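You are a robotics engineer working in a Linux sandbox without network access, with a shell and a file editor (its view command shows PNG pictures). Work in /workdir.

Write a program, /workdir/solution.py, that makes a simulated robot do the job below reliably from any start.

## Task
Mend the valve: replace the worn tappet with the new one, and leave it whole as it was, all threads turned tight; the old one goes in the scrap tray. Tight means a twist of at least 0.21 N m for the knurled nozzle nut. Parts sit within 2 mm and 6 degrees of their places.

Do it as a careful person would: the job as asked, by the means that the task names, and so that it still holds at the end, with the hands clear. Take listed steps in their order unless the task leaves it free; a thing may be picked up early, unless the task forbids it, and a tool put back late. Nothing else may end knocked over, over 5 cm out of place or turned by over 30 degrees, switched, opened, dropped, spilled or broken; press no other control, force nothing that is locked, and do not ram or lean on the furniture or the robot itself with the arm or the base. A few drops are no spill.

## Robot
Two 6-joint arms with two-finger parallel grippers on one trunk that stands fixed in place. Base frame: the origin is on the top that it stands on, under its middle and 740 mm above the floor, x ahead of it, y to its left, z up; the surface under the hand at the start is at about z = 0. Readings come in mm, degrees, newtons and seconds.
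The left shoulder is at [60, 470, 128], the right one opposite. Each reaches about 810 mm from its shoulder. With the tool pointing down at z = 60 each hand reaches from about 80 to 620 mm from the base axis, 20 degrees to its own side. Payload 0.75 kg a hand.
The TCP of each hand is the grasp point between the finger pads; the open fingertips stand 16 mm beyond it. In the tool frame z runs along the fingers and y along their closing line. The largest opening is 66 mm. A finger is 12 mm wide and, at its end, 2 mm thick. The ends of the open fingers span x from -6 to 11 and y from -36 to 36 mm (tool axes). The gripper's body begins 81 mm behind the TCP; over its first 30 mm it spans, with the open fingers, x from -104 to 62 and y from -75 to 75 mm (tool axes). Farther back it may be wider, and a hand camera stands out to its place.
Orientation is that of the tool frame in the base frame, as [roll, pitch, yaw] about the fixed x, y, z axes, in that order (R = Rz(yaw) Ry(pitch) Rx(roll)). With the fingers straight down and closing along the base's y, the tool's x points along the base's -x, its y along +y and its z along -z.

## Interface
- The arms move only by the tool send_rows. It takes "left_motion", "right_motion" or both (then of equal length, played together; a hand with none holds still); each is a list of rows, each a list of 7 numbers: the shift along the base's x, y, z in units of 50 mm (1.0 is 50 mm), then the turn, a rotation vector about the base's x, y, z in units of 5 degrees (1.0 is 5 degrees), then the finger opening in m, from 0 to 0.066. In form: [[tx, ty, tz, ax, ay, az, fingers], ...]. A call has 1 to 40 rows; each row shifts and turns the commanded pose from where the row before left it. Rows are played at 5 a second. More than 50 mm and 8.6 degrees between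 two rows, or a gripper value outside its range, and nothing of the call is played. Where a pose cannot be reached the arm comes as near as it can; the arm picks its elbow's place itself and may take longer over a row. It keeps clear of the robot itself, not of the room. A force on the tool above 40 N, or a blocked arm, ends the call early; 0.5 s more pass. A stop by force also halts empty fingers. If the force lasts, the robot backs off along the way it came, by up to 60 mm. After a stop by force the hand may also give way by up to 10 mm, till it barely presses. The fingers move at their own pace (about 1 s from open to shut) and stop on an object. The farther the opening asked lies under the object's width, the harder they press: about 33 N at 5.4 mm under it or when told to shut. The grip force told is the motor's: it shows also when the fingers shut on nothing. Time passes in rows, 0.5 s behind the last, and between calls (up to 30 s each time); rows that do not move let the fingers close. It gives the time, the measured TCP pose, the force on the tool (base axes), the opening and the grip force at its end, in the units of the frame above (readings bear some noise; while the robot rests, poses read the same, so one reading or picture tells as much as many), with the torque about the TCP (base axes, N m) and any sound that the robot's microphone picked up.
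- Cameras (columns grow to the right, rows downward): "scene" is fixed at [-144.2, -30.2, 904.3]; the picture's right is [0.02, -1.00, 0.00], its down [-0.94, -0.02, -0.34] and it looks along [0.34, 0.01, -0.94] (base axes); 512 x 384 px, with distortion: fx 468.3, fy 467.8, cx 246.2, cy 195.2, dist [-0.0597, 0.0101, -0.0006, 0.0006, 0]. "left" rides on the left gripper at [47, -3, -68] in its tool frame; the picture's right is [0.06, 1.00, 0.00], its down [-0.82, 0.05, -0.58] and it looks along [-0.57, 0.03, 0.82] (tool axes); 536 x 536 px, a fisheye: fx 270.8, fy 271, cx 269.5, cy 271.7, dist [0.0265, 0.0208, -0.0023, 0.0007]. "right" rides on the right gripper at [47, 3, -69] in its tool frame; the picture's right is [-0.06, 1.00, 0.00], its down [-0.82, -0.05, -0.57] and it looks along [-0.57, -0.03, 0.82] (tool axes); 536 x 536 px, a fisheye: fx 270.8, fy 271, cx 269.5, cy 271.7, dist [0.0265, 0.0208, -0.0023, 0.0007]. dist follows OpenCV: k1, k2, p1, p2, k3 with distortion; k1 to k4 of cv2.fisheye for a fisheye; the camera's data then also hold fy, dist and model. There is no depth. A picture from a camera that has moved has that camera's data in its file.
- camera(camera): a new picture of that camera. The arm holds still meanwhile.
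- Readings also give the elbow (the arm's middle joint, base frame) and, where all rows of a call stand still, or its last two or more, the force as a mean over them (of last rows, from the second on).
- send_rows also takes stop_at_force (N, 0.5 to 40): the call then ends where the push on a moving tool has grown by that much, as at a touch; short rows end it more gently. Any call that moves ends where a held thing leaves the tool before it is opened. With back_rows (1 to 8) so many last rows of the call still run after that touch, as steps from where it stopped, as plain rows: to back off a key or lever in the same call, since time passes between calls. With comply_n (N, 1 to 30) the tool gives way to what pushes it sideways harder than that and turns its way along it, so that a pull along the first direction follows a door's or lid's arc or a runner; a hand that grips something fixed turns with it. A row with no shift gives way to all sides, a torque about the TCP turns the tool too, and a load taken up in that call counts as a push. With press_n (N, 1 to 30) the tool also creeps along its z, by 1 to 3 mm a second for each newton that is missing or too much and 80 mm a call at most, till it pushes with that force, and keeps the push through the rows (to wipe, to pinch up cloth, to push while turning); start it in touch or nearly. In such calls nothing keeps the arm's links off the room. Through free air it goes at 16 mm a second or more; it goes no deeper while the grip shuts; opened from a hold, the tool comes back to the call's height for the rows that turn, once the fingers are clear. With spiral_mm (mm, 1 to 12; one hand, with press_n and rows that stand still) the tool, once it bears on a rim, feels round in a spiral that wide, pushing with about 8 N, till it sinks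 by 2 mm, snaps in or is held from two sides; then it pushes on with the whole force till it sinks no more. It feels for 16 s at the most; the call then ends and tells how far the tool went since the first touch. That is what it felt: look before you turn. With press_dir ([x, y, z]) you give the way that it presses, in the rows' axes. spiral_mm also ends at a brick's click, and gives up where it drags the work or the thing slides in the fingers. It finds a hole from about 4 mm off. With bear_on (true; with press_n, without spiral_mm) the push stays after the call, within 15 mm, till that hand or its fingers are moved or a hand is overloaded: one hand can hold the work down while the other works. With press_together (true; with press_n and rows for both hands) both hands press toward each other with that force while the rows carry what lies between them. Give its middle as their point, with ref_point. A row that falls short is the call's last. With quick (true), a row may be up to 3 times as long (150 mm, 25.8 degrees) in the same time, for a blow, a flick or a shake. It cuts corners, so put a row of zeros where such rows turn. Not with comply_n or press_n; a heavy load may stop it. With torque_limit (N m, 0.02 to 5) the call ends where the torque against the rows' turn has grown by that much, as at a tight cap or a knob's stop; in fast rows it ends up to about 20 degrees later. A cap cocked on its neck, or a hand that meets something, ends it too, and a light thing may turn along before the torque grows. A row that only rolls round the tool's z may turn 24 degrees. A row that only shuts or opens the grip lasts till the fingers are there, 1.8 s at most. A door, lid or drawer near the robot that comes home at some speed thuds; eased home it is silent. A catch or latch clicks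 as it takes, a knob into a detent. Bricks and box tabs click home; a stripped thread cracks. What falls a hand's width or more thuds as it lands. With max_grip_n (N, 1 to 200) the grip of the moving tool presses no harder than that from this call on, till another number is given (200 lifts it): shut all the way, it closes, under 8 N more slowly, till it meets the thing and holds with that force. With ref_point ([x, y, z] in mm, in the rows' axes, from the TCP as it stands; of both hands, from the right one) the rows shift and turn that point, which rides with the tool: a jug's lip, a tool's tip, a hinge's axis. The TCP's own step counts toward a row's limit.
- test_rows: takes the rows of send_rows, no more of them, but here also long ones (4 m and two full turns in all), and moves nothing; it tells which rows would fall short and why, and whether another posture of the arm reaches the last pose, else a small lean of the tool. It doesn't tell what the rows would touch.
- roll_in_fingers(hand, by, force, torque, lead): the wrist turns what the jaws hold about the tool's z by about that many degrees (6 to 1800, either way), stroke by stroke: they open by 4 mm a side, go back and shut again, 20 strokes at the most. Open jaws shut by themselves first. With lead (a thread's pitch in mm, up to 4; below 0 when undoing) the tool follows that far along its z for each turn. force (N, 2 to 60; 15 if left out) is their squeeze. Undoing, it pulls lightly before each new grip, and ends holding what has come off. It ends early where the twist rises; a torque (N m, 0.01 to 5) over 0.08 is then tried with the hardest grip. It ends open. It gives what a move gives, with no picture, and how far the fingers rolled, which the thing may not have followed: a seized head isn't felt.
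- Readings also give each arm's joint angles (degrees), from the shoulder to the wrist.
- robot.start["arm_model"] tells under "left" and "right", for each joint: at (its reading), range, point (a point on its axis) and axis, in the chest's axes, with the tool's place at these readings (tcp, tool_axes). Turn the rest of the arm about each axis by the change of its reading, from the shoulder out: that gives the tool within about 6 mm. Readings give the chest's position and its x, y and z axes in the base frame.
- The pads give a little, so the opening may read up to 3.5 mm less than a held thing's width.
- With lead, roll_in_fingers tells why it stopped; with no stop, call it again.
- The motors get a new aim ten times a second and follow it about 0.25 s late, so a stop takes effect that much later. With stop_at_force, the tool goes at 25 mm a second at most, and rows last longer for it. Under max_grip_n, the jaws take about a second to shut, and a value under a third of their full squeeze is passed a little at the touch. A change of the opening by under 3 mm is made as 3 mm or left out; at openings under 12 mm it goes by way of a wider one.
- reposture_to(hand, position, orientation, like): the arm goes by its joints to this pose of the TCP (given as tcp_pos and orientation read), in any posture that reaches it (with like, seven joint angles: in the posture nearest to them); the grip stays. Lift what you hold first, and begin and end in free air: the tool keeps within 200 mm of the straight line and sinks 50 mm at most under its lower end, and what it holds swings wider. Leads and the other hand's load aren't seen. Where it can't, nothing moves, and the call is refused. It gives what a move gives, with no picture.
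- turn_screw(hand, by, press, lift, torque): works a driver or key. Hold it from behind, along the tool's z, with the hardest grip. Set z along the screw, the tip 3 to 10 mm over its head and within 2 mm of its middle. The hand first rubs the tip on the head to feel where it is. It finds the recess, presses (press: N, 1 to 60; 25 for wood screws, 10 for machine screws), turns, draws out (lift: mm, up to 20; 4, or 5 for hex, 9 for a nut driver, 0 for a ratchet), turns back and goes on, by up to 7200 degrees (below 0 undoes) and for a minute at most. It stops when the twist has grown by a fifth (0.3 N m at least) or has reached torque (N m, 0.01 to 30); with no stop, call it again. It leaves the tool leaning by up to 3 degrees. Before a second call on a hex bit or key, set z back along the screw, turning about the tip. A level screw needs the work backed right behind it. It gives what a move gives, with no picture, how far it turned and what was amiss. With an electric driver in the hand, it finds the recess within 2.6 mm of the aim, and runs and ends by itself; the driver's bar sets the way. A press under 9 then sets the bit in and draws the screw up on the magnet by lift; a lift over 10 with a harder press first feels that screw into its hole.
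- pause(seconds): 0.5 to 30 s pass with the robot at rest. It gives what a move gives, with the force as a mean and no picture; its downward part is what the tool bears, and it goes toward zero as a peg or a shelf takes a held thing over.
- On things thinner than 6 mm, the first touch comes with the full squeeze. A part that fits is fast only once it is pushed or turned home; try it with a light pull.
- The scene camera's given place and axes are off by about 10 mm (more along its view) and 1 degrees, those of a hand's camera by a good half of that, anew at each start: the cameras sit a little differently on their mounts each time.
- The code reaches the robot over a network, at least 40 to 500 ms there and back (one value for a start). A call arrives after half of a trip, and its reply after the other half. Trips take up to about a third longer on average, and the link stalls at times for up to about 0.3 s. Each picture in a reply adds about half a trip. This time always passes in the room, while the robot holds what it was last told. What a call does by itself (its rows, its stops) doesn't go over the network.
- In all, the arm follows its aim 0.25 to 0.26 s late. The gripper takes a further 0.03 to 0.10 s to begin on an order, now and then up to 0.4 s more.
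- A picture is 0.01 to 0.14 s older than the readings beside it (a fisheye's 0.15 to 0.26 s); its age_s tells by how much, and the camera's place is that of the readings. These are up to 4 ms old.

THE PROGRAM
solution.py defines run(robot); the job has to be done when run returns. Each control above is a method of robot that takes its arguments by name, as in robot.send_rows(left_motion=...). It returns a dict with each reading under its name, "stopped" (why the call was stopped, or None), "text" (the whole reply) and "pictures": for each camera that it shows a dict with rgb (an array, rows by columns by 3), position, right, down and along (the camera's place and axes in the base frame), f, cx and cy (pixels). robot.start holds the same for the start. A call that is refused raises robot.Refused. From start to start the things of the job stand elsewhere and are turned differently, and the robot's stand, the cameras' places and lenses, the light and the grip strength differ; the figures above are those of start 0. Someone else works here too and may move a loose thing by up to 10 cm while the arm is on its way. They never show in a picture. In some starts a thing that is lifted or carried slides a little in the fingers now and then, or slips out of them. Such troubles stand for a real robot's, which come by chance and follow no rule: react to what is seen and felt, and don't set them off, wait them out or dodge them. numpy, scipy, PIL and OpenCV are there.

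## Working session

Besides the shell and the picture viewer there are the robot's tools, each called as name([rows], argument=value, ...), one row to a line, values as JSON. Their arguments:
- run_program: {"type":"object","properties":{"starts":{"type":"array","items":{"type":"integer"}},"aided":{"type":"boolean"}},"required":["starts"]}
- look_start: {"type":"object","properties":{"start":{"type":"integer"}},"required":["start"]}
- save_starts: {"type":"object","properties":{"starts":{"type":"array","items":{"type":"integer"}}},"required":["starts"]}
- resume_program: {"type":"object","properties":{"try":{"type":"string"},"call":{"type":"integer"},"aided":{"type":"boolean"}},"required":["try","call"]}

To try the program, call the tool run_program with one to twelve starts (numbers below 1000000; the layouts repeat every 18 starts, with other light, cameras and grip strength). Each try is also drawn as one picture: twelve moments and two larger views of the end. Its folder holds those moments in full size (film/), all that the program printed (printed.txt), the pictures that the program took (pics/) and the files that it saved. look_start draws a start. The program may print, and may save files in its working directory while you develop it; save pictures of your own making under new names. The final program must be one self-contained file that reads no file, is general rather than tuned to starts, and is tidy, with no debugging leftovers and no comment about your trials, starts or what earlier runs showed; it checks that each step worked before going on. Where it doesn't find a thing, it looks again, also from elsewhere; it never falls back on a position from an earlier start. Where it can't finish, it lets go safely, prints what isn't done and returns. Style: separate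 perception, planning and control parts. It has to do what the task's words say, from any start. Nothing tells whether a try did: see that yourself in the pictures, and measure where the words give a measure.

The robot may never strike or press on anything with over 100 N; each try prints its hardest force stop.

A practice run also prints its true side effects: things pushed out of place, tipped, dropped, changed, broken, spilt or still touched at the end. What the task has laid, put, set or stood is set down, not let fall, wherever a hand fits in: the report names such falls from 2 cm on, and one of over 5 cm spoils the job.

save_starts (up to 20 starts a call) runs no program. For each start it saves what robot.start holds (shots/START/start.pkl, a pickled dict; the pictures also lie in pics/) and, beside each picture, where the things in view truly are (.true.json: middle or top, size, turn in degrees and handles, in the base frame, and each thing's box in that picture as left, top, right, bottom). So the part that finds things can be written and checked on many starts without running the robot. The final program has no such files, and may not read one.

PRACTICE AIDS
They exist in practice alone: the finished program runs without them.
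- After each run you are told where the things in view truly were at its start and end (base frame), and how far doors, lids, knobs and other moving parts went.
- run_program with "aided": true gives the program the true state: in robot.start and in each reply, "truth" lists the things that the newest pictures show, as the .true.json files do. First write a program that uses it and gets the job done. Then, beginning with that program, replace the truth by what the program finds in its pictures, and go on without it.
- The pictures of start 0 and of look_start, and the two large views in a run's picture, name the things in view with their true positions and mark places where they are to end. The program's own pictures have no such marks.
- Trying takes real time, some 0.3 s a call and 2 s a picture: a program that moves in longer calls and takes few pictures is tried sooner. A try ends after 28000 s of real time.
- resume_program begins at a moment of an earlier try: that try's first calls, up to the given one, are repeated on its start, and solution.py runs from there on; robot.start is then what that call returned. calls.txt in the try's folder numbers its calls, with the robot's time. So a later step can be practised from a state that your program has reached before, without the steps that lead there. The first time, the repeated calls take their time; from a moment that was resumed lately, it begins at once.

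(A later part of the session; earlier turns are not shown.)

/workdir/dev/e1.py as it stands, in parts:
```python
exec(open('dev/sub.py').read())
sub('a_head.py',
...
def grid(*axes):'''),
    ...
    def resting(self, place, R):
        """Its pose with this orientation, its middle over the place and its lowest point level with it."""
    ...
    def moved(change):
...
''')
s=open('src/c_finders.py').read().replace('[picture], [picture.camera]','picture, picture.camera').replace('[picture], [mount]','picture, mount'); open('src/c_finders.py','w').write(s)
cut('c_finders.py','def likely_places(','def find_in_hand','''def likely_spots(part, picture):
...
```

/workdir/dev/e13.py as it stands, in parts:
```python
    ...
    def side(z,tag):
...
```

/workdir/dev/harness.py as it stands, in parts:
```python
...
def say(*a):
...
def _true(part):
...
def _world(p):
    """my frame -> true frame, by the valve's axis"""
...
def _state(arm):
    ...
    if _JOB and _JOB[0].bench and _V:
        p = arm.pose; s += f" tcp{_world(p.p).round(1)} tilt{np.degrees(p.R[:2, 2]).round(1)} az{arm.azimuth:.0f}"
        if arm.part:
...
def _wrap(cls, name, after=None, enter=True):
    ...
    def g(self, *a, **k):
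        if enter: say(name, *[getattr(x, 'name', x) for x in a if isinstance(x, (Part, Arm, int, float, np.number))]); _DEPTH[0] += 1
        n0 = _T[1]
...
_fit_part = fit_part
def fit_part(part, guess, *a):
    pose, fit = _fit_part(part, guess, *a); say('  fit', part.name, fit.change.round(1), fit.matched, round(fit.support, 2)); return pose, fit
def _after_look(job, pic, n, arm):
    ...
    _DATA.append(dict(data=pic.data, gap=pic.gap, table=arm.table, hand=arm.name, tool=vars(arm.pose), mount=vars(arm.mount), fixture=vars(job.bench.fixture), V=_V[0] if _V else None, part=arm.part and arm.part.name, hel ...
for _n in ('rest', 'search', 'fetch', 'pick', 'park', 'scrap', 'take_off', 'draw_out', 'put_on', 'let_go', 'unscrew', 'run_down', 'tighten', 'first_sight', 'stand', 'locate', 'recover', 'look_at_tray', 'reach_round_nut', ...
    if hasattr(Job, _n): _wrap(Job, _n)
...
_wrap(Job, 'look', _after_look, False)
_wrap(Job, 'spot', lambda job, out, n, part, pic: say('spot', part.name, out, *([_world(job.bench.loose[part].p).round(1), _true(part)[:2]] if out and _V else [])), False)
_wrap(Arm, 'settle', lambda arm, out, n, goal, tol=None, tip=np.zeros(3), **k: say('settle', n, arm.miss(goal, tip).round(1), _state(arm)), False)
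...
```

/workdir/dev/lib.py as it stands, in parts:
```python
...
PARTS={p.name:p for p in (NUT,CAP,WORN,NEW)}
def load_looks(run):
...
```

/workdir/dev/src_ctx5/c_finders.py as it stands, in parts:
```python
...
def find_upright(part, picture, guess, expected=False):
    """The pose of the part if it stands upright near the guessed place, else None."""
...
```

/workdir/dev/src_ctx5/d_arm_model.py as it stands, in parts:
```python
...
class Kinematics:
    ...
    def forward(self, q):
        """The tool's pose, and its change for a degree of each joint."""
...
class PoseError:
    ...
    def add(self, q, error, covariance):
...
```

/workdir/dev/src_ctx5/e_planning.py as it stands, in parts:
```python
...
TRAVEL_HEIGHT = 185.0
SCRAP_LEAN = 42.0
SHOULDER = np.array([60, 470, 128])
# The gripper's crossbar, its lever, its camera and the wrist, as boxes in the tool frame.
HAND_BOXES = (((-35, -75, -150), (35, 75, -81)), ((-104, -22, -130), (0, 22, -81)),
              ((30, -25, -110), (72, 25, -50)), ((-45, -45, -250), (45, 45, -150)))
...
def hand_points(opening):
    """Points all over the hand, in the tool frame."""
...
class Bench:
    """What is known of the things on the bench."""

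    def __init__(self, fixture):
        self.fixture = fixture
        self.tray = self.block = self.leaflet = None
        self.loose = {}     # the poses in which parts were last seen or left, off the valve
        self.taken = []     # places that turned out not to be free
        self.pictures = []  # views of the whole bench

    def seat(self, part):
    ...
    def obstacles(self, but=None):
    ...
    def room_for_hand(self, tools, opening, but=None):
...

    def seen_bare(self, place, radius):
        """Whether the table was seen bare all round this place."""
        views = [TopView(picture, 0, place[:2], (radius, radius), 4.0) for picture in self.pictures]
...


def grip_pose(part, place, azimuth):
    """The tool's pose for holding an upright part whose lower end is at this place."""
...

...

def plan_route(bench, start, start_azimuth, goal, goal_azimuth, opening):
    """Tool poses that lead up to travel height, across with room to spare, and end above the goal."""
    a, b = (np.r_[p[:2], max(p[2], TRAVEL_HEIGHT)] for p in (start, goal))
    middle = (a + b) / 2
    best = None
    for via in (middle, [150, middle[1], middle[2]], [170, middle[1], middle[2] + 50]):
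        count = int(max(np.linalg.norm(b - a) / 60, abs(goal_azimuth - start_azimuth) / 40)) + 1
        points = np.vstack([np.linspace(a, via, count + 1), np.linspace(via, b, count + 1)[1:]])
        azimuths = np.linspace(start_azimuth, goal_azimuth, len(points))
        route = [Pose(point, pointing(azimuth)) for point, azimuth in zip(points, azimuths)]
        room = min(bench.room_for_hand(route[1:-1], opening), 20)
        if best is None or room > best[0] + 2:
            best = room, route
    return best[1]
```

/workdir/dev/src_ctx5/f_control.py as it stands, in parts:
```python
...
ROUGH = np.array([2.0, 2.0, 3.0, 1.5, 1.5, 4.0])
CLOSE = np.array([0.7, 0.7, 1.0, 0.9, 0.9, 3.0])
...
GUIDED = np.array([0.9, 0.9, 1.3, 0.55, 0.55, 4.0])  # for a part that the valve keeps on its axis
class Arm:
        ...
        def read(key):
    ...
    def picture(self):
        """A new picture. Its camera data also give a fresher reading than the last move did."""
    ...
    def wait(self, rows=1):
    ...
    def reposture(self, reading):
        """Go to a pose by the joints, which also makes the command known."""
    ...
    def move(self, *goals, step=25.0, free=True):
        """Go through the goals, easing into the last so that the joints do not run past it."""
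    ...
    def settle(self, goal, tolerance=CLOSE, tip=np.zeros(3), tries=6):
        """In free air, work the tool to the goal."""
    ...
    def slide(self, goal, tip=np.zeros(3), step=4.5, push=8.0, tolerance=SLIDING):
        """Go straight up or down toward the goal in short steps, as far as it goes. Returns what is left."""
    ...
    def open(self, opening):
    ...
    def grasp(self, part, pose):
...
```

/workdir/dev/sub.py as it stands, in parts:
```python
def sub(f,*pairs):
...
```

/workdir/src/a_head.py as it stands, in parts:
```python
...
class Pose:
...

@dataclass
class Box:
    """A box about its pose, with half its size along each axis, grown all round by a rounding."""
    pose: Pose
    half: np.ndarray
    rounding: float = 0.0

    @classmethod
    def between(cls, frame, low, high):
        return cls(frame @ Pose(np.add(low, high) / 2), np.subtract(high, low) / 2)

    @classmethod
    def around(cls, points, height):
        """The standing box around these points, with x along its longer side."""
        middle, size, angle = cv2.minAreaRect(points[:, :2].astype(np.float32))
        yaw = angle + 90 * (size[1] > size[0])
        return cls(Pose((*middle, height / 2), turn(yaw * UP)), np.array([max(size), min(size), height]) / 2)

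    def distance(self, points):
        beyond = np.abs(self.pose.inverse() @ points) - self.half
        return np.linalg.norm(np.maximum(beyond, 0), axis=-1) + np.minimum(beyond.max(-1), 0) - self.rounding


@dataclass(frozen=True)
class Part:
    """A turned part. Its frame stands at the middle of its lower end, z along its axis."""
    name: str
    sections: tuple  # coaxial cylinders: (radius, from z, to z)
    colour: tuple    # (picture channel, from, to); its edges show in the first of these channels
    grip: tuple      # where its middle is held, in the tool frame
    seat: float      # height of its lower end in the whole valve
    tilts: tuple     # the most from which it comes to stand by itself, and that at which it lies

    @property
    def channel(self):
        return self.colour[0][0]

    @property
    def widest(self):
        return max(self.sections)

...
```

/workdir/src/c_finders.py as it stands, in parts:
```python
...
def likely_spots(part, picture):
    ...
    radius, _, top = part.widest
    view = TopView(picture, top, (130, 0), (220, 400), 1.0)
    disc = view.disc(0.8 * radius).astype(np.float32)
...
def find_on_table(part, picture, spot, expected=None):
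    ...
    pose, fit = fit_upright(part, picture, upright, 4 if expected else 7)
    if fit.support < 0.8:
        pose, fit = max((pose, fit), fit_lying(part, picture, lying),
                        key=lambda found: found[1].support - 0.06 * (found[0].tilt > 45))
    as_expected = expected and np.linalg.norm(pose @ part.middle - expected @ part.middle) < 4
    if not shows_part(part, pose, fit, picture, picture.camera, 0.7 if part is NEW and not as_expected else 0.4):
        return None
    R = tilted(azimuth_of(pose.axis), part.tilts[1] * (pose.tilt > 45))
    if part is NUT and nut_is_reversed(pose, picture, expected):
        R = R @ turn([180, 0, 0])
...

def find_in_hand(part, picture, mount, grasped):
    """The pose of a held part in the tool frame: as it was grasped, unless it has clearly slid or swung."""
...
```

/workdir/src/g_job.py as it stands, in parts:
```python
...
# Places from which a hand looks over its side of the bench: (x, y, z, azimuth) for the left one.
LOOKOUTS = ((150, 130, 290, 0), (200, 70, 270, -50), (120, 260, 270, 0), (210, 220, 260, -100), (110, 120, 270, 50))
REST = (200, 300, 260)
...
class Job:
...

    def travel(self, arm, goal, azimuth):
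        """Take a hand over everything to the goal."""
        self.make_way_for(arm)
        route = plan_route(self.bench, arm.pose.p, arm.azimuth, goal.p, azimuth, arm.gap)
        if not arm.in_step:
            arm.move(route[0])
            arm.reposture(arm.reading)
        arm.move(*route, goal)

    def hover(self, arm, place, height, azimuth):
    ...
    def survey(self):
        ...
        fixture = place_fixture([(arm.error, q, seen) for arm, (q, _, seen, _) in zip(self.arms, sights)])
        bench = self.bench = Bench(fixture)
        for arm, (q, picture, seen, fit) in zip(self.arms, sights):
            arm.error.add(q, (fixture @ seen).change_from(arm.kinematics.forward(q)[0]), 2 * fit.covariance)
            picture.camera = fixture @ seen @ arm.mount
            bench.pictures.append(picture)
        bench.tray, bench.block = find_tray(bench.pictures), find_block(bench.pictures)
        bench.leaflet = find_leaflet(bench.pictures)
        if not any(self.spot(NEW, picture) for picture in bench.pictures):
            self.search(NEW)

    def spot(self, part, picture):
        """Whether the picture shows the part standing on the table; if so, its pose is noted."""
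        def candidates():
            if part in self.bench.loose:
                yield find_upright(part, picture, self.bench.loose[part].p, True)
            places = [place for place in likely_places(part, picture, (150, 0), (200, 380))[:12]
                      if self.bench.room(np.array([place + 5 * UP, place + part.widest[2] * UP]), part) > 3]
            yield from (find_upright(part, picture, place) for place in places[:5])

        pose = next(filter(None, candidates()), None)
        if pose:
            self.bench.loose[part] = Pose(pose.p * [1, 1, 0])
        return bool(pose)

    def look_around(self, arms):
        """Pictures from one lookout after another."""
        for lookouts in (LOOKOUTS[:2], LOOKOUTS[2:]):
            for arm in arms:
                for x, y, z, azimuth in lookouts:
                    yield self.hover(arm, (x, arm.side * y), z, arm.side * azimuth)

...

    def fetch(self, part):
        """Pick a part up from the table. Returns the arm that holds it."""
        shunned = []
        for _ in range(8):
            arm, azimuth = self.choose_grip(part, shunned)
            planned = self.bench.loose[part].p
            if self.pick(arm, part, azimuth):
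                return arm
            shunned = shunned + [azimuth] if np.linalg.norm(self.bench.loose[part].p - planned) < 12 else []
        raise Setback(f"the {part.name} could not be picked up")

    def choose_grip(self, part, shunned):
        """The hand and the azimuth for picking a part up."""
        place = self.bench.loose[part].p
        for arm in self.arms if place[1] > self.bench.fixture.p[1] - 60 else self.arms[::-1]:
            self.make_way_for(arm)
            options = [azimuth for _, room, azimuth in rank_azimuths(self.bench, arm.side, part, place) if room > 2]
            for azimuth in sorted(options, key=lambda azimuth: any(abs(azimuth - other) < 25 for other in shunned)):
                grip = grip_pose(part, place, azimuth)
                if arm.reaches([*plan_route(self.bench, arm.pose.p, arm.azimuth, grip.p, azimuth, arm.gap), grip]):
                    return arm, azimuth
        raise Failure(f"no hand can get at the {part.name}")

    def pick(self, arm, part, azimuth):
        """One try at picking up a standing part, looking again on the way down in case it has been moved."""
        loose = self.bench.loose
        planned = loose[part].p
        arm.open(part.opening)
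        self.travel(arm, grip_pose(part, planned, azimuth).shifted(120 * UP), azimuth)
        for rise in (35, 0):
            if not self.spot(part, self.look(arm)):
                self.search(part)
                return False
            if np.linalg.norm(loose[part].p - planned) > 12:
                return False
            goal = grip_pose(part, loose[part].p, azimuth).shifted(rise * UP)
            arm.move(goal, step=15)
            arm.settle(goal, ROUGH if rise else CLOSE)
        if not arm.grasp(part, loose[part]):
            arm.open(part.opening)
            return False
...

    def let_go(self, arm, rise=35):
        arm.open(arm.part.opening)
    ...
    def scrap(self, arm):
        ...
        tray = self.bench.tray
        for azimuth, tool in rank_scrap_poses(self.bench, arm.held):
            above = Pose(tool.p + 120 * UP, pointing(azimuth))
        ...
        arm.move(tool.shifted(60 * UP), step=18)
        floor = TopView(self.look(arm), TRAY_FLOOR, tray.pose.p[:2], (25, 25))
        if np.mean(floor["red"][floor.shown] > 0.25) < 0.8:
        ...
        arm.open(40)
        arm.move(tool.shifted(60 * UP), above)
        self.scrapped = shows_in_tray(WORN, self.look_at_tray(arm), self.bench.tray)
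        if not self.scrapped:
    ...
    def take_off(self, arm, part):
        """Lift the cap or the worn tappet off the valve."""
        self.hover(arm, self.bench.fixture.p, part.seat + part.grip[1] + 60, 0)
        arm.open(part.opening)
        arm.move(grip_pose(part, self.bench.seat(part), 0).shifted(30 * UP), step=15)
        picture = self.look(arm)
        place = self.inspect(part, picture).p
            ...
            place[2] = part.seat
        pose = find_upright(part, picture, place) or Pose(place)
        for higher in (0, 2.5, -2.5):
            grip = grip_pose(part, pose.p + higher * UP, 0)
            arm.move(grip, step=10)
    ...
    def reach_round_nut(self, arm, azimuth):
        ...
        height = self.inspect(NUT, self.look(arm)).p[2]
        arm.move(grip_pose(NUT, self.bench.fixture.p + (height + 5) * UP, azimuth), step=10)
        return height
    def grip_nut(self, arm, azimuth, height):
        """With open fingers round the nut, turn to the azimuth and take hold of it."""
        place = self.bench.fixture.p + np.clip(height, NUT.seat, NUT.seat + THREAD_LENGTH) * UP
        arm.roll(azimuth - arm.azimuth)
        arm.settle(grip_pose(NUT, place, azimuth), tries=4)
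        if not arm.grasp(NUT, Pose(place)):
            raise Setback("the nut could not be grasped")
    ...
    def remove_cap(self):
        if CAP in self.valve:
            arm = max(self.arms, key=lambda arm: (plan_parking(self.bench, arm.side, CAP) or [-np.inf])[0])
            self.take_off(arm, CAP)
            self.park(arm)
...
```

View /workdir/view/a.png

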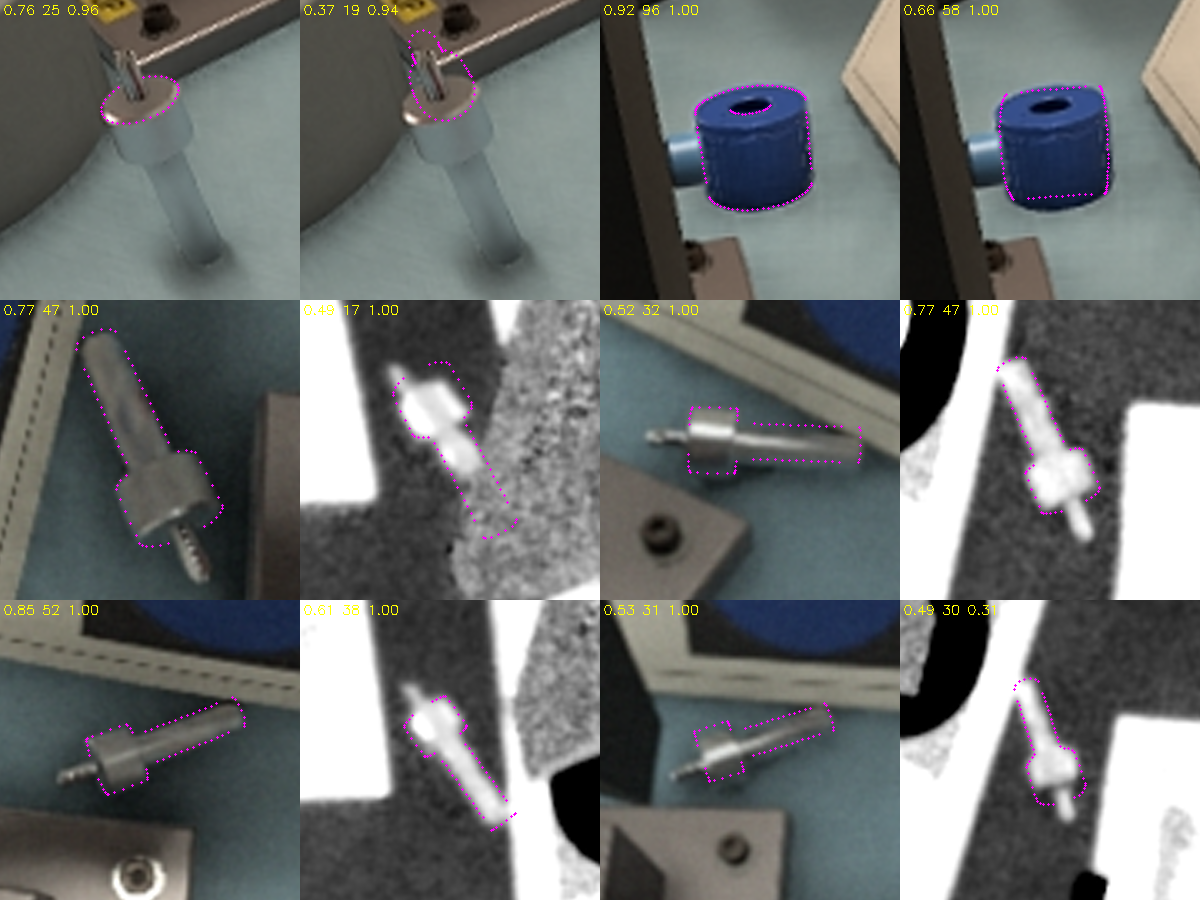

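```bash
cd /workdir && cat > dev/e2.py <<'E'
exec(open('dev/sub.py').read())
sub('c_finders.py',
('''    if fit.support < 0.8:
        pose, fit = max(''','''    if fit.support < 0.7:
        pose, fit = max('''),
('''    as_expected = expected and np.linalg.norm(pose @ part.middle - expected @ part.middle) < 4
    if not shows_part(part, pose, fit, picture, picture.camera, 0.7 if part is NEW and not as_expected else 0.4):
        return None
    R = tilted(azimuth_of(pose.axis), part.tilts[1] * (pose.tilt > 45))
''','''    lies = pose.tilt > 45
    as_expected = expected and np.linalg.norm(pose @ part.middle - expected @ part.middle) < 4
    support = 0.4 if as_expected else 0.5 if lies else 0.7 if part is NEW else 0.4
    if not shows_part(part, pose, fit, picture, picture.camera, support):
        return None
    R = tilted(azimuth_of(pose.axis), part.tilts[1]) if lies else np.eye(3)
'''),
('''def find_in_hand''','''def find_in_hand'''),
)
sub('e_planning.py',
('''SCRAP_LEAN = 42.0
''','''SCRAP_LEAN = 42.0
LEANS = (-38, -26, -13, 0, 13, 26, 38)
AZIMUTHS = np.arange(-195, 76, 15)  # those that the left hand can turn to
'''))
cut('e_planning.py','def grip_pose(','def plan_route(','''@dataclass
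class Approach:
    """A way for the hand to get at a place."""
    azimuth: float
    lean: float
    tool: Pose
    room: float
    merit: float


def above_table(tool, part):
    return (tool @ hand_points(part.opening))[:, 2].min() > 0.5


def upright_lean(held):
    """The lean of the tool at which a held part stands upright."""
    return np.degrees(np.arctan2(-held.axis[0], -held.axis[2]))


def grip_pose(part, pose, azimuth, lean=0.0):
    """The tool's pose for holding a part. Held at a slant, it is taken deeper, as far as the table allows."""
    R, grip = pointing(azimuth, lean), np.array(part.grip, float)
    if lean or pose.tilt > 45:
        grip[2] = min(grip[2], 10)
    tool = Pose(pose @ part.middle - R @ grip, R)
    return tool.shifted(max(1.5 - (tool @ FINGER[:2])[:, 2].min(), 0) * UP)


def release_pose(part, held, place, azimuth, lean):
    """The tool's pose at which a held part touches down at this place."""
    return part.resting(place, pointing(azimuth, lean) @ held.R) @ held.inverse()


def rate(bench, part, pose, tool, azimuth, lean):
    """How good an approach to a part is: with room for the hand, bare table behind the part and little turning."""
    room = bench.room_for_hand([tool.shifted(rise * UP) for rise in (0, 40, 100)], part.opening + 6, part)
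    top = pose @ (part.widest[2] * UP)
    backdrop = top + np.outer(np.linspace(0.2, 1, 5) * top[2], 0.7 * heading(azimuth) - UP)
    merit = min(room, 25) + 0.5 * min(bench.room(backdrop, part), 14) - 0.02 * abs(azimuth)
    return Approach(azimuth, lean, tool, room, merit)


def rank_grips(bench, side, part, pose, leans=LEANS):
    """The ways of picking a part up, those first whose fingers point most nearly along it."""
    azimuths = side * AZIMUTHS
    if 45 < pose.tilt < 135:
        azimuths = [a for a in azimuth_of(pose.axis) + span(360, 180) if AZIMUTHS[0] <= side * a <= AZIMUTHS[-1]]
    grips = []
    for azimuth, lean in itertools.product(azimuths, leans):
        tool = grip_pose(part, pose, azimuth, lean)
        if above_table(tool, part):
            grips.append(rate(bench, part, pose, tool, azimuth, lean))
            grips[-1].merit -= 2 * abs(upright_lean(tool.inverse() @ pose))
    return sorted((grip for grip in grips if grip.room > 2), key=lambda grip: -grip.merit)


def release_lean(part, held):
    """The tool's lean that stands a held part up. Failing that it is laid down, to be taken from a better side."""
    wanted = upright_lean(held)
    lean = next(lean for lean in np.linspace(wanted, 0, 60)
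                if not lean or abs(lean) < 55 and above_table(release_pose(part, held, np.zeros(3), 0, lean), part))
    return lean if abs(wanted - lean) < part.tilts[0] or abs(wanted) > 125 else 0


def free_places(bench, side, part):
    """Places on the table at which this hand might leave a part, as (merit, place), the best first."""
    options = []
    for place in grid(np.arange(40, 260, 15), side * np.arange(-60, 320, 15), [0]):
        apart = min((np.linalg.norm((pose.p - place)[:2]) for pose in bench.loose.values()), default=100)
        room = bench.room(np.array([place + 10 * UP]))
        away = np.linalg.norm(place - bench.fixture.p)
        stretch = max(np.linalg.norm(place - SHOULDER * [1, side, 0]) - 420, 0)
        if apart > 55 and room > part.radius + 14:
            options.append((min(room, 50) + 0.4 * min(apart, 100) - 0.1 * away - 0.2 * stretch, place))
    options.sort(key=lambda option: -option[0])
    return (option for option in options[:40] if bench.seen_bare(option[1], part.radius + 8))


def plan_parking(bench, side, part, held):
    """Ways to leave a held part where it can be picked up again well, as (merit, place, approach), the best first."""
    lean = release_lean(part, held)
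    for merit, place in free_places(bench, side, part):
        tools = {azimuth: release_pose(part, held, place, azimuth, lean) for azimuth in side * AZIMUTHS}
        approaches = [rate(bench, part, tool @ held, tool, azimuth, lean) for azimuth, tool in tools.items()]
        for approach in sorted((a for a in approaches if a.room > 15), key=lambda approach: -approach.merit):
            released = approach.tool @ held
            lies = released.tilt > part.tilts[0]
            left = part.resting(place, tilted(azimuth_of(released.axis), part.tilts[1]) if lies else np.eye(3))
            grips = rank_grips(bench, side, part, left, LEANS[::6] if lies else (0,))
            if grips and grips[0].room > 12 and grips[0].tool.axis @ left.axis < 0:
                yield merit, place, approach


def rank_scrap_poses(bench, held):
    """Ways to set the held tappet down in the tray, at such a slant that it lies down, the best first."""
    lean = next(lean for lean in (0, SCRAP_LEAN, -SCRAP_LEAN) if abs(lean - upright_lean(held)) > 34)
    approaches = []
    for azimuth in range(-60, 91, 30):
        tool = release_pose(WORN, held, np.r_[bench.tray.pose.p[:2], TRAY_FLOOR], azimuth, lean)
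        room = bench.room_for_hand([tool, tool.shifted(50 * UP)], 40, bench.tray)
        approaches.append(Approach(azimuth, lean, tool, room, min(room, 25) - 0.02 * abs(azimuth - 45)))
    return sorted(approaches, key=lambda approach: -approach.merit)


''')
cut('e_planning.py','def plan_route(',None,'''def plan_route(bench, start, start_azimuth, goal, goal_azimuth, opening):
    """Tool poses that lead up to travel height, across with room to spare, and down to the goal."""
    a, b = (np.r_[p[:2], max(p[2], TRAVEL_HEIGHT)] for p in (start.p, goal.p))
    middle = (a + b) / 2
    best = None
    for via in (middle, [150, middle[1], middle[2]], [170, middle[1], middle[2] + 50]):
        count = int(max(np.linalg.norm(b - a) / 60, abs(goal_azimuth - start_azimuth) / 40)) + 1
        points = np.vstack([np.linspace(a, via, count + 1), np.linspace(via, b, count + 1)[1:]])
        azimuths = np.linspace(start_azimuth, goal_azimuth, len(points))
        route = [Pose(point, pointing(azimuth)) for point, azimuth in zip(points, azimuths)]
        room = min(bench.room_for_hand(route[1:-1], opening), 20)
        if best is None or room > best[0] + 2:
            best = room, route
    return [Pose(a, start.R), *best[1], Pose(b, goal.R), goal]
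''')
sub('g_job.py',
('''        route = plan_route(self.bench, arm.pose.p, arm.azimuth, goal.p, azimuth, arm.gap)
        if not arm.in_step:
            arm.move(route[0])
            arm.reposture(arm.reading)
        arm.move(*route, goal)
''','''        route = self.route(arm, goal, azimuth)
        if not arm.in_step:
            arm.move(route[0])
            arm.reposture(arm.reading)
        arm.move(*route)
'''),
('''    def travel(self''','''    def route(self, arm, goal, azimuth):
        return plan_route(self.bench, arm.pose, arm.azimuth, goal, azimuth, arm.gap)

    def reaches(self, arm, approach):
        self.make_way_for(arm)
        return arm.reaches(self.route(arm, approach.tool, approach.azimuth))

    def travel(self'''),
('''        self.hover(arm, self.bench.fixture.p, part.seat + part.grip[1] + 60, 0)
        arm.open(part.opening)
        arm.move(grip_pose(part, self.bench.seat(part), 0).shifted(30 * UP), step=15)
''','''        grip = grip_pose(part, Pose(self.bench.seat(part)), 0)
        self.hover(arm, grip.p, grip.p[2] + 60, 0)
        arm.open(part.opening)
        arm.move(grip.shifted(30 * UP), step=15)
'''),
('''        pose = find_upright(part, picture, place) or Pose(place)
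''','''        pose, fit = fit_upright(part, picture, place)
        if not shows_part(part, pose, fit, picture, picture.camera):
            pose = Pose(place)
'''),
('grip_pose(part, pose.p + higher * UP, 0)','grip_pose(part, pose, 0).shifted(higher * UP)'),
('grip_pose(NUT, self.bench.fixture.p + (height + 5) * UP, azimuth)','grip_pose(NUT, Pose(self.bench.fixture.p + (height + 5) * UP), azimuth)'),
('''        place = self.bench.fixture.p + np.clip(height, NUT.seat, NUT.seat + THREAD_LENGTH) * UP
''','''        pose = Pose(self.bench.fixture.p + np.clip(height, NUT.seat, NUT.seat + THREAD_LENGTH) * UP)
'''),
('grip_pose(NUT, place, azimuth)','grip_pose(NUT, pose, azimuth)'),
('arm.grasp(NUT, Pose(place))','arm.grasp(NUT, pose)'),
('''            arm = max(self.arms, key=lambda arm: (plan_parking(self.bench, arm.side, CAP) or [-np.inf])[0])
''','''            held = grip_pose(CAP, Pose(), 0).inverse()
            arm = max(self.arms, key=lambda arm: next(plan_parking(self.bench, arm.side, CAP, held), [-np.inf])[0])
'''),
)
cut('g_job.py','    def spot(self','    def look_around','''    def spot(self, part, picture):
        """Whether the picture shows the part on the table; if so, its pose is noted."""
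        def is_free(point):
            return self.bench.room(point[None], part) > 3

        def candidates():
            known = self.bench.loose.get(part)
            if known:
                yield find_on_table(part, picture, known @ part.middle, known)
            for spot in list(filter(is_free, likely_spots(part, picture)[:12]))[:6]:
                pose = find_on_table(part, picture, spot - (part.widest[2] * UP - part.middle))
                if pose and is_free(pose @ part.middle) and is_free(pose @ (5 * UP)):
                    yield pose

        pose = next(filter(None, candidates()), None)
        if pose:
            self.bench.loose[part] = pose
        return bool(pose)

''')
cut('g_job.py','    def fetch(self','    def let_go','''    def fetch(self, part):
        """Pick a part up from the table. Returns the arm that holds it.

        A part that goes on the valve is needed in line with the fingers. If it lies, or stands where only
        a leaning hand fits in, it is first stood up in the open.
        """
        shunned = []
        for _ in range(12):
            planned = self.bench.loose[part]
            arm, grip = self.choose_grip(part, shunned)
            if not self.pick(arm, part, grip):
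                shunned = [] if differs(part, self.bench.loose[part], planned) else [*shunned, grip.azimuth]
            elif part is WORN or abs(upright_lean(arm.grasped)) < 8:
                return arm
            else:
                self.park(arm)
        raise Setback(f"the {part.name} could not be picked up")

    def choose_grip(self, part, shunned):
        """The hand and its approach for picking a part up."""
        pose = self.bench.loose[part]
        for arm in self.arms if pose.p[1] > self.bench.fixture.p[1] - 60 else self.arms[::-1]:
            grips = rank_grips(self.bench, arm.side, part, pose)
            for grip in sorted(grips, key=lambda grip: sum(abs(grip.azimuth - other) < 25 for other in shunned))[:20]:
                if self.reaches(arm, grip):
                    return arm, grip
        raise Failure(f"no hand can get at the {part.name}")

    def pick(self, arm, part, grip):
        """One try at picking a part up, looking again on the way down in case it has been moved."""
        loose = self.bench.loose
        planned, azimuth = loose[part], grip.azimuth
        arm.open(part.opening)
        self.travel(arm, grip.tool.shifted(120 * UP), azimuth)
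        for rise in (35, 0):
            if not self.spot(part, self.look(arm)):
                self.search(part)
                return False
            if differs(part, loose[part], planned):
                return False
            goal = grip_pose(part, loose[part], azimuth, grip.lean).shifted(rise * UP)
            arm.move(goal, step=15)
            arm.settle(goal, ROUGH if rise else CLOSE)
        if not arm.grasp(part, loose[part]):
            arm.open(part.opening)
            return False
        del loose[part]
        arm.move(arm.pose.shifted(25 * UP), step=12)
        self.look(arm)
        return True

    def park(self, arm):
        """Leave the held part on a free place of the table."""
        part, bench = arm.part, self.bench
        for _ in range(6):
            plans = itertools.islice(plan_parking(bench, arm.side, part, arm.held), 20)
            _, place, approach = next((plan for plan in plans if self.reaches(arm, plan[2])), [None] * 3)
            if not approach:
                break
            if shows_bare(self.hover(arm, place, TRAVEL_HEIGHT, approach.azimuth), place, part.radius + 8):
                return self.set_down(arm, place, approach.azimuth)
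            bench.taken.append(Box(Pose(place), np.array([10, 10, 30])))
        raise Failure(f"there is no free place for the {part.name}")

    def set_down(self, arm, place, azimuth):
        def goal(height):
            return release_pose(part, arm.held, place + height * UP, azimuth, release_lean(part, arm.held))

        part = arm.part
        self.travel(arm, goal(45), azimuth)
        self.look(arm)
        arm.move(goal(9), step=12)
        arm.settle(goal(7), ROUGH, arm.held.p)
        arm.slide(goal(-5), arm.held.p, 4, 4, GUIDED)
        self.bench.loose[part] = part.resting(arm.pose @ arm.held @ part.middle * [1, 1, 0], np.eye(3))
        if not self.spot(part, self.let_go(arm, 45)):
            self.search(part)

''')
cut('g_job.py','        for azimuth, tool in rank_scrap_poses','        floor = TopView','''        approach = next((way for way in rank_scrap_poses(self.bench, arm.held) if self.reaches(arm, way)), None)
        if not approach:
            raise Failure("the scrap tray is out of reach")
        tool = approach.tool
        self.travel(arm, tool.shifted(60 * UP), approach.azimuth)
''')
sub('g_job.py',('        arm.move(tool.shifted(60 * UP), above)\n',''))
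sub('e_planning.py',('''def above_table(''','''def differs(part, pose, planned):
    """Whether a part's pose is too far from the planned one for the plan to hold."""
    return np.linalg.norm(pose @ part.middle - planned @ part.middle) > 12 or pose.axis @ planned.axis < 0.98


def above_table('''))
sub('/workdir/dev/harness.py',("'stand', ","'set_down', "),
("say('spot', part.name, out, *([_world(job.bench.loose[part].p).round(1), _true(part)[:2]]","say('spot', part.name, out, *([_world(job.bench.loose[part] @ (part.length / 2 * UP)).round(1), f'tilt {job.bench.loose[part].tilt:.0f} to {azimuth_of(job.bench.loose[part].axis):.0f}', _true(part)]"),
("""def fit_part(part, guess, *a):
    pose, fit = _fit_part(part, guess, *a); say(""","""def fit_part(part, guess, *a, **k):
    pose, fit = _fit_part(part, guess, *a, **k)
    if k: return pose, fit
    say("""),
("if isinstance(x, (Part, Arm, int, float, np.number))]);","if isinstance(x, (Part, Arm, int, float, np.number))], *[f'az {x.azimuth:.0f} lean {x.lean} room {x.room:.0f}' for x in a if isinstance(x, Approach)]);"),
("tilt{np.degrees(p.R[:2, 2]).round(1)} az{arm.azimuth:.0f}","tilt{np.degrees(np.arcsin(p.R[:2, 2])).round(1)} az{arm.azimuth:.0f}"))
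E
python3 dev/e2.py && cat > dev/t47.py <<'E'
exec(open('/workdir/dev/lib.py').read())
import time
L=load_looks('035_start74'); b=Bench(L[0]['fixture'])
b.pictures=[d['pic'] for d in L if d['tool'].p[2]>170]
b.tray=find_tray(b.pictures); b.block=find_block(b.pictures); b.leaflet=find_leaflet(b.pictures); print(b.tray.pose.p,b.block.pose.p,b.leaflet.pose.p)
W=lambda x,y:b.fixture@(np.array([x,y,0])-L[0]['V'])
def case(part,pose,side):
    t=time.time(); b.loose={part:pose}; G=rank_grips(b,side,part,pose); t1=time.time()-t
    if not G: return print(part.name,pose.p.round(),'no grip')
    g=G[0]; held=g.tool.inverse()@pose; b.loose={}; t=time.time(); P=next(plan_parking(b,side,part,held),None)
    print(part.name,pose.p.round(),f'tilt {pose.tilt:.0f} to {azimuth_of(pose.axis):.0f} | az {g.azimuth:.0f} lean {g.lean} room {g.room:.0f} z {g.tool.p[2]:.0f} ({t1:.1f}s) | wanted {upright_lean(held):.0f}',P and f'park {P[1]} az {P[2].azimuth} lean {P[2].lean:.0f} room {P[2].room:.0f} z {P[2].tool.p[2]:.0f}',f'({time.time()-t:.1f}s)')
for part in (NUT,CAP,NEW):
    case(part,Pose(W(190,150)),1); case(part,Pose(W(224-part.radius+10,237)),1); case(part,Pose(W(205,40)),1); case(part,Pose(W(62,10)),1)
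    for az in (0,60,120,180,240,300):
        case(part,part.resting(W(170,150),tilted(az,part.tilts[1])),1)
    case(part,part.resting(W(150,-90),tilted(0,part.tilts[1])),-1)
case(NUT,NUT.resting(W(170,150),tilted(0,180)),1)
E
python3 dev/t47.py
```

```text
[ 129.65 -212.84   11.  ] [146.12 235.04  17.  ] [353.28  43.72 127.49]
nut [198. 146.   0.] tilt 0 to 0 | az -75 lean 0 room 29 z 23 (0.5s) | wanted 0 park [55 90  0] az -165 lean 0 room 20 z 23 (0.2s)
nut [229. 232.   0.] tilt 0 to 0 | az -90 lean 0 room 4 z 23 (0.5s) | wanted 0 park [55 90  0] az -165 lean 0 room 20 z 23 (0.2s)
nut [209.  36.   0.] no grip
nut [65. 11.  0.] no grip
nut [164. 147.  16.] tilt 90 to 0 | az -180 lean 26 room 7 z 24 (0.0s) | wanted -64 park [ 55 105   0] az -195 lean -48 room 22 z 24 (0.3s)
nut [171. 135.  16.] tilt 90 to 60 | az 60 lean -13 room 5 z 25 (0.0s) | wanted 77 park [55 90  0] az -45 lean 51 room 25 z 25 (0.2s)
nut [185. 135.  16.] tilt 90 to 120 | az -60 lean 26 room 4 z 24 (0.0s) | wanted -64 park [ 55 105   0] az -195 lean -48 room 22 z 24 (0.3s)
nut [192. 147.  16.] tilt 90 to 180 | az -180 lean 13 room 3 z 25 (0.0s) | wanted 103 park [ 55 120   0] az -180 lean 0 room 34 z 28 (0.6s)
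nut [185. 159.  16.] tilt 90 to -120 | az 60 lean 0 room 10 z 25 (0.0s) | wanted -90 park [55 90  0] az -75 lean 0 room 15 z 25 (0.2s)
nut [171. 159.  16.] tilt 90 to -60 | az -60 lean -13 room 5 z 25 (0.0s) | wanted 77 park [55 90  0] az -45 lean 51 room 25 z 25 (0.2s)
nut [135. -92.  16.] tilt 90 to 0 | az 180 lean 38 room 20 z 23 (0.0s) | wanted -52 park [ 85 -75   0] az -15 lean -47 room 17 z 22 (0.4s)
cap [198. 146.   0.] tilt 0 to 0 | az -75 lean 0 room 28 z 20 (0.5s) | wanted 0 park [55 90  0] az -165 lean 0 room 19 z 20 (0.2s)
cap [235. 232.   0.] tilt 0 to 0 | az -45 lean 13 room 7 z 19 (0.5s) | wanted 13 park [55 90  0] az -75 lean 13 room 25 z 19 (0.2s)
cap [209.  36.   0.] no grip
cap [65. 11.  0.] no grip
cap [171. 147.  10.] tilt 90 to 0 | az -180 lean 26 room 8 z 20 (0.0s) | wanted -64 park [ 55 105   0] az -195 lean -44 room 22 z 16 (0.3s)
cap [175. 141.  10.] tilt 90 to 60 | az -120 lean 13 room 5 z 21 (0.0s) | wanted -77 park [ 55 105   0] az -75 lean 0 room 26 z 22 (0.3s)
cap [182. 141.  10.] tilt 90 to 120 | az -60 lean 13 room 19 z 21 (0.0s) | wanted -77 park [ 55 105   0] az -75 lean 0 room 26 z 22 (0.3s)
cap [185. 147.  10.] tilt 90 to 180 | az 0 lean 13 room 3 z 21 (0.0s) | wanted -77 park [ 55 105   0] az -75 lean 0 room 26 z 22 (0.3s)
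cap [182. 153.  10.] tilt 90 to -120 | az 60 lean 0 room 9 z 20 (0.0s) | wanted -90 park [ 55 105   0] az -75 lean 0 room 25 z 20 (0.3s)
cap [175. 153.  10.] tilt 90 to -60 | az -60 lean 0 room 23 z 20 (0.0s) | wanted 90 park [ 55 105   0] az -195 lean 0 room 16 z 20 (0.4s)
cap [142. -92.  10.] tilt 90 to 0 | az 180 lean 38 room 19 z 20 (0.1s) | wanted -52 park [160 -90   0] az 180 lean -43 room 15 z 14 (0.3s)
new tappet [198. 146.   0.] tilt 0 to 0 | az 45 lean 0 room 25 z 46 (0.5s) | wanted 0 park [55 90  0] az 15 lean 0 room 23 z 46 (0.2s)
new tappet [238. 232.   0.] tilt 0 to 0 | az -90 lean 0 room 6 z 46 (0.5s) | wanted 0 park [55 90  0] az 15 lean 0 room 23 z 46 (0.2s)
new tappet [209.  36.   0.] tilt 0 to 0 | az -150 lean 0 room 2 z 46 (0.5s) | wanted 0 park [55 90  0] az 15 lean 0 room 23 z 46 (0.2s)
new tappet [65. 11.  0.] no grip
new tappet [145. 147.   4.] tilt 83 to 0 | az -180 lean 26 room 10 z 19 (0.0s) | wanted -57 park [ 55 105   0] az -75 lean 0 room 28 z 33 (0.3s)
new tappet [162. 119.   4.] tilt 83 to 60 | az -120 lean 13 room 5 z 19 (0.0s) | wanted -70 park [ 55 105   0] az -75 lean 0 room 28 z 26 (0.3s)
new tappet [195. 119.   4.] tilt 83 to 120 | az -60 lean 13 room 17 z 19 (0.0s) | wanted -70 park [ 55 105   0] az -75 lean 0 room 28 z 26 (0.3s)
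new tappet [211. 147.   4.] tilt 83 to 180 | az 0 lean 26 room 2 z 19 (0.0s) | wanted -57 park [ 55 105   0] az -75 lean 0 room 28 z 33 (0.3s)
new tappet [195. 176.   4.] tilt 83 to -120 | az 60 lean 0 room 9 z 18 (0.0s) | wanted -83 park [ 55 105   0] az -75 lean 0 room 27 z 18 (0.2s)
new tappet [162. 176.   4.] tilt 83 to -60 | az -60 lean 0 room 23 z 18 (0.0s) | wanted 83 park [ 55 105   0] az -195 lean 0 room 16 z 18 (0.3s)
new tappet [116. -92.   4.] tilt 83 to 0 | az 180 lean 38 room 19 z 19 (0.0s) | wanted -45 park [145 -90   0] az -45 lean -45 room 24 z 39 (0.2s)
nut [178. 147.  28.] tilt 180 to 0 | az -30 lean 26 room 7 z 22 (0.5s) | wanted -154 park [ 55 150   0] az -180 lean -47 room 44 z 26 (1.2s)
```

```bash
cd /workdir && cat > dev/t48.py <<'E'
exec(open('/workdir/dev/lib.py').read())
from multiprocessing import Pool
L=load_looks('035_start74'); b=Bench(L[0]['fixture'])
pics=[d['pic'] for d in L if d['tool'].p[2]>170]
b.tray=find_tray(pics); b.block=find_block(pics); b.leaflet=find_leaflet(pics)
W=lambda x,y:b.fixture@(np.array([x,y,0])-L[0]['V'])
def cell(a):
    n,x,y=a; part=PARTS[n]; pose=Pose(W(x,y))
    if b.room((pose.p+5*UP)[None])<part.radius+3: return '  #'
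    for leans in ((0,),(-13,13),(-26,26),(-38,38)):
        for side in (1,-1):
            if rank_grips(b,side,part,pose,leans): return '  .' if leans==(0,) else f'{leans[1]:3d}'
    return '  X'
xs=range(230,-30,-15); ys=range(160,-110,-15)
with Pool(2) as P:
    for n in ('cap','nut'):
        print(n,''.join(f'{y//10:3d}' for y in ys)); R=P.map(cell,[(n,x,y) for x in xs for y in ys])
        for i,x in enumerate(xs): print(f'{x:3d}',''.join(R[i*len(ys):(i+1)*len(ys)]))
E
time python3 dev/t48.py
```

```text
cap  16 14 13 11 10  8  7  5  4  2  1 -1 -2 -4 -5 -7 -8-10
230  13 13 13 13  . 13 38 38  .  .  .  .  .  .  .  .  .  .
215   .  .  .  .  .  .  .  X 13 13  .  .  .  .  .  .  .  .
200   .  .  .  .  #  #  #  #  #  #  #  #  #  .  .  .  .  .
185   .  .  .  #  #  #  #  #  #  #  #  #  #  #  .  .  .  .
170   .  .  .  #  #  #  #  #  #  #  #  #  #  #  .  .  .  .
155   .  .  .  #  #  #  #  #  #  #  #  #  #  #  .  .  .  .
140   .  .  .  #  #  #  #  #  #  #  #  #  #  #  .  .  .  .
125   .  .  .  #  #  #  #  #  #  #  #  #  #  #  .  .  .  .
110   .  .  .  #  #  #  #  #  #  #  #  #  #  #  .  .  .  .
 95   .  .  .  #  #  #  #  #  #  #  #  #  #  #  .  .  .  .
 80   .  .  .  .  .  . 26  X  X  X  X  X  X  .  .  .  .  .
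 65   .  .  .  .  .  .  .  . 38  X  X  X 26 13  .  .  .  .
 50   .  .  .  .  .  .  .  .  X  #  #  #  #  # 13  .  .  .
 35   .  .  .  .  .  .  . 13  #  #  #  #  #  #  #  .  .  .
 20   .  .  .  .  .  . 13 26  #  #  #  #  #  #  # 13 13  .
  5   .  .  .  .  .  . 26 26  #  #  #  #  #  #  # 26 13  .
-10   .  .  .  .  . 13 13 38  #  #  #  #  #  #  # 26 26 13
-25   .  .  .  .  . 13 26 38  #  #  #  #  #  #  # 26 26 13
nut  16 14 13 11 10  8  7  5  4  2  1 -1 -2 -4 -5 -7 -8-10
230  13 13 13  .  . 13 38 38  .  .  .  .  .  .  .  .  .  .
215   .  .  .  .  .  .  X  X 13  X  X  .  .  .  .  .  .  .
200   .  .  .  #  #  #  #  #  #  #  #  #  #  #  .  .  .  .
185   .  .  .  #  #  #  #  #  #  #  #  #  #  #  .  .  .  .
170   .  .  .  #  #  #  #  #  #  #  #  #  #  #  .  .  .  .
155   .  .  .  #  #  #  #  #  #  #  #  #  #  #  .  .  .  .
140   .  .  .  #  #  #  #  #  #  #  #  #  #  #  .  .  .  .
125   .  .  .  #  #  #  #  #  #  #  #  #  #  #  .  .  .  .
110   .  .  .  #  #  #  #  #  #  #  #  #  #  #  .  .  .  .
 95   .  .  .  #  #  #  #  #  #  #  #  #  #  #  .  .  .  .
 80   .  .  .  .  .  . 26  X  X  X  X  X  X  .  .  .  .  .
 65   .  .  .  .  .  .  . 13  X  X  X  X 13  .  .  .  .  .
 50   .  .  .  .  .  .  . 13  #  #  #  #  #  #  #  .  .  .
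 35   .  .  .  .  .  .  .  #  #  #  #  #  #  #  #  .  .  .
 20   .  .  .  .  .  . 13  #  #  #  #  #  #  #  # 13 13  .
  5   .  .  .  .  .  . 13  #  #  #  #  #  #  #  # 26 13  .
-10   .  .  .  .  . 13 13  #  #  #  #  #  #  #  #  # 26 13
-25   .  .  .  .  . 13 26  #  #  #  #  #  #  #  #  # 26 13
real	0m44.120s
user	1m16.655s
sys	0m0.596s
```

```bash
cd /workdir && cat > dev/e3.py <<'E'
exec(open('dev/sub.py').read())
cut('e_planning.py','def free_places(','def plan_parking','''def free_places(bench, side, part):
    """Places on the table at which this hand might leave a part, as (merit, place), the most open first."""
    places = grid(np.arange(0, 260, 20), side * np.arange(-60, 320, 20), [0])
    room = np.min([box.distance(places + 10 * UP) for box in bench.obstacles()], axis=0)
    away = np.linalg.norm(places - bench.fixture.p, axis=1)
    stretch = np.maximum(np.linalg.norm(places - SHOULDER * [1, side, 0], axis=1) - 420, 0)
    merit = np.minimum(room, 90) - 0.15 * away - 0.2 * stretch
    return [(merit[k], places[k]) for k in np.argsort(-merit) if room[k] > part.radius + 20][:30]


''')
cut('e_planning.py','''
    def seen_bare(''','''

@dataclass
class Approach''','')
sub('e_planning.py',('''        self.loose = {}     # the poses in which parts were last seen or left, off the valve
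        self.taken = []     # places that turned out not to be free
        self.pictures = []  # views of the whole bench
''','''        self.loose = {}  # the poses in which parts were last seen or left, off the valve
        self.taken = []  # places that turned out not to be free
'''))
cut('g_job.py','        bench = self.bench = Bench(fixture)','            self.search(NEW)','''        for arm, (q, picture, seen, fit) in zip(self.arms, sights):
            arm.error.add(q, (fixture @ seen).change_from(arm.kinematics.forward(q)[0]), 2 * fit.covariance)
            picture.camera = fixture @ seen @ arm.mount
        pictures = [picture for _, picture, _, _ in sights]
        self.bench = Bench(fixture, find_tray(pictures), find_block(pictures), find_leaflet(pictures))
        if not any(self.spot(NEW, picture) for picture in pictures):
''')
sub('e_planning.py',('''    def __init__(self, fixture):
        self.fixture = fixture
        self.tray = self.block = self.leaflet = None
''','''    def __init__(self, fixture, tray, block, leaflet):
        self.fixture, self.tray, self.block, self.leaflet = fixture, tray, block, leaflet
'''))
sub('g_job.py',('''LOOKOUTS = ((150, 130, 290, 0), (200, 70, 270, -50), (120, 260, 270, 0), (210, 220, 260, -100), (110, 120, 270, 50))''',
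'''LOOKOUTS = ((150, 130, 290, 0), (200, 70, 270, -50), (120, 260, 270, 0), (210, 220, 260, -100), (110, 120, 270, 50),
            (50, 210, 250, -90), (30, 190, 250, -170))'''))
sub('c_finders.py',('(130, 0), (220, 400), 1.0)','(100, 0), (250, 400), 1.0)'))
E
python3 dev/e3.py; sed -i 's/^L=load_looks.*/L=load_looks("035_start74"); pics=[d["pic"] for d in L if d["tool"].p[2]>170]; b=Bench(L[0]["fixture"],find_tray(pics),find_block(pics),find_leaflet(pics))/; /^b.pictures/d; /^b.tray/d; /^pics=/d' dev/t47.py dev/t48.py; python3 dev/t47.py | cut -c1-170 | awk 'NR%2==1'
cat > dev/stage.py <<'E'
# practice only: puts parts into awkward states, then lets the job go on
_rng = [None]; _STAGED = set()
def _topple(job, arm):
    part = arm.part; rng = _rng[0]; b = job.bench
    for _ in range(3000):
        place = np.array([rng.uniform(10, 230), arm.side * rng.uniform(-40, 290), 0]); az = arm.side * rng.uniform(-190, 70); lean = rng.choice([-40, 52])
        tool = release_pose(part, arm.held, place, az, lean)
        if part is CAP and lean < 0: continue
        if part is NUT: lean = 58; tool = release_pose(part, arm.held, place, az, lean)
        tool = tool.shifted(max(6 - (tool @ hand_points(part.opening))[:, 2].min(), 1) * UP)
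        if b.room((place + 10 * UP)[None]) > 40 and b.room_for_hand([tool, tool.shifted(60 * UP)], 60) > 15 and arm.reaches(job.route(arm, tool, az)): break
    job.travel(arm, tool.shifted(30 * UP), az); arm.move(tool, step=10); arm.open(60); arm.wait(8); arm.move(arm.pose.shifted(60 * UP))
    job.hover(arm, place, 200, 0); say('STAGED', part.name, _true(part)); print('STAGED', part.name, *_true(part)[:2])
    job.search(part)
def _corner(job, arm):
    "stands the part close to the leaflet or the mast, as near as a straight hand gets, then pushes it on with the open finger"
    _topple(job, arm)
_park = Job.park
def _park2(job, arm):
    if arm.part not in _STAGED: _STAGED.add(arm.part); return _topple(job, arm)
    return _park(job, arm)
Job.park = _park2
_scrap = Job.scrap
def _scrap2(job, arm):
    if WORN not in _STAGED: job.park(arm); arm = job.fetch(WORN)
    return _scrap(job, arm)
Job.scrap = _scrap2
_ins = Job.insert_new_tappet
def insert_new_tappet(job):
    if NEW not in _STAGED: job.park(job.fetch(NEW))
    return _ins(job)
Job.insert_new_tappet = insert_new_tappet
_srv = Job.survey
def _srv2(job):
    _rng[0] = np.random.default_rng(int(abs(job.left.reading.p[0] * 10 + job.right.q[0] * 1000))); _srv(job)
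Job.survey = _srv2
E
sh dev/mk.sh dev/harness.py dev/stage.py
```

```text
nut [198. 146.   0.] tilt 0 to 0 | az -75 lean 0 room 29 z 23 (0.5s) | wanted 0 park [ 20 140   0] az 0 lean 0 room 43 z 23 (0.1s)
nut [209.  36.   0.] no grip
nut [164. 147.  16.] tilt 90 to 0 | az -180 lean 26 room 7 z 24 (0.0s) | wanted -64 park [ 20 140   0] az -180 lean -48 room 43 z 24 (0.1s)
nut [185. 135.  16.] tilt 90 to 120 | az -60 lean 26 room 4 z 24 (0.0s) | wanted -64 park [ 20 140   0] az -180 lean -48 room 43 z 24 (0.1s)
nut [185. 159.  16.] tilt 90 to -120 | az 60 lean 0 room 10 z 25 (0.0s) | wanted -90 park [ 20 140   0] az 0 lean 0 room 43 z 25 (0.1s)
nut [135. -92.  16.] tilt 90 to 0 | az 180 lean 38 room 20 z 23 (0.0s) | wanted -52 park [   0 -140    0] az 180 lean -47 room 43 z 22 (0.1s)
cap [235. 232.   0.] tilt 0 to 0 | az -45 lean 13 room 7 z 19 (0.5s) | wanted 13 park [ 20 140   0] az 0 lean 13 room 42 z 19 (0.1s)
cap [65. 11.  0.] no grip
cap [175. 141.  10.] tilt 90 to 60 | az -120 lean 13 room 5 z 21 (0.0s) | wanted -77 park [ 20 140   0] az 0 lean 0 room 43 z 22 (0.1s)
cap [185. 147.  10.] tilt 90 to 180 | az 0 lean 13 room 3 z 21 (0.0s) | wanted -77 park [ 20 140   0] az 0 lean 0 room 43 z 22 (0.1s)
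cap [175. 153.  10.] tilt 90 to -60 | az -60 lean 0 room 23 z 20 (0.0s) | wanted 90 park [ 20 140   0] az 60 lean 0 room 34 z 20 (0.2s)
new tappet [198. 146.   0.] tilt 0 to 0 | az 45 lean 0 room 25 z 46 (0.5s) | wanted 0 park [ 20 140   0] az 0 lean 0 room 43 z 46 (0.1s)
new tappet [209.  36.   0.] tilt 0 to 0 | az -150 lean 0 room 2 z 46 (0.4s) | wanted 0 park [ 20 140   0] az 0 lean 0 room 43 z 46 (0.1s)
new tappet [145. 147.   4.] tilt 83 to 0 | az -180 lean 26 room 10 z 19 (0.0s) | wanted -57 park [ 20 140   0] az 0 lean 0 room 43 z 33 (0.1s)
new tappet [195. 119.   4.] tilt 83 to 120 | az -60 lean 13 room 17 z 19 (0.0s) | wanted -70 park [ 20 140   0] az 0 lean 0 room 43 z 26 (0.1s)
new tappet [195. 176.   4.] tilt 83 to -120 | az 60 lean 0 room 9 z 18 (0.0s) | wanted -83 park [ 20 140   0] az 0 lean 0 room 43 z 18 (0.1s)
new tappet [116. -92.   4.] tilt 83 to 0 | az 180 lean 38 room 19 z 19 (0.0s) | wanted -45 park [   0 -140    0] az 15 lean -45 room 28 z 39 (0.1s)
1937 solution.py
```

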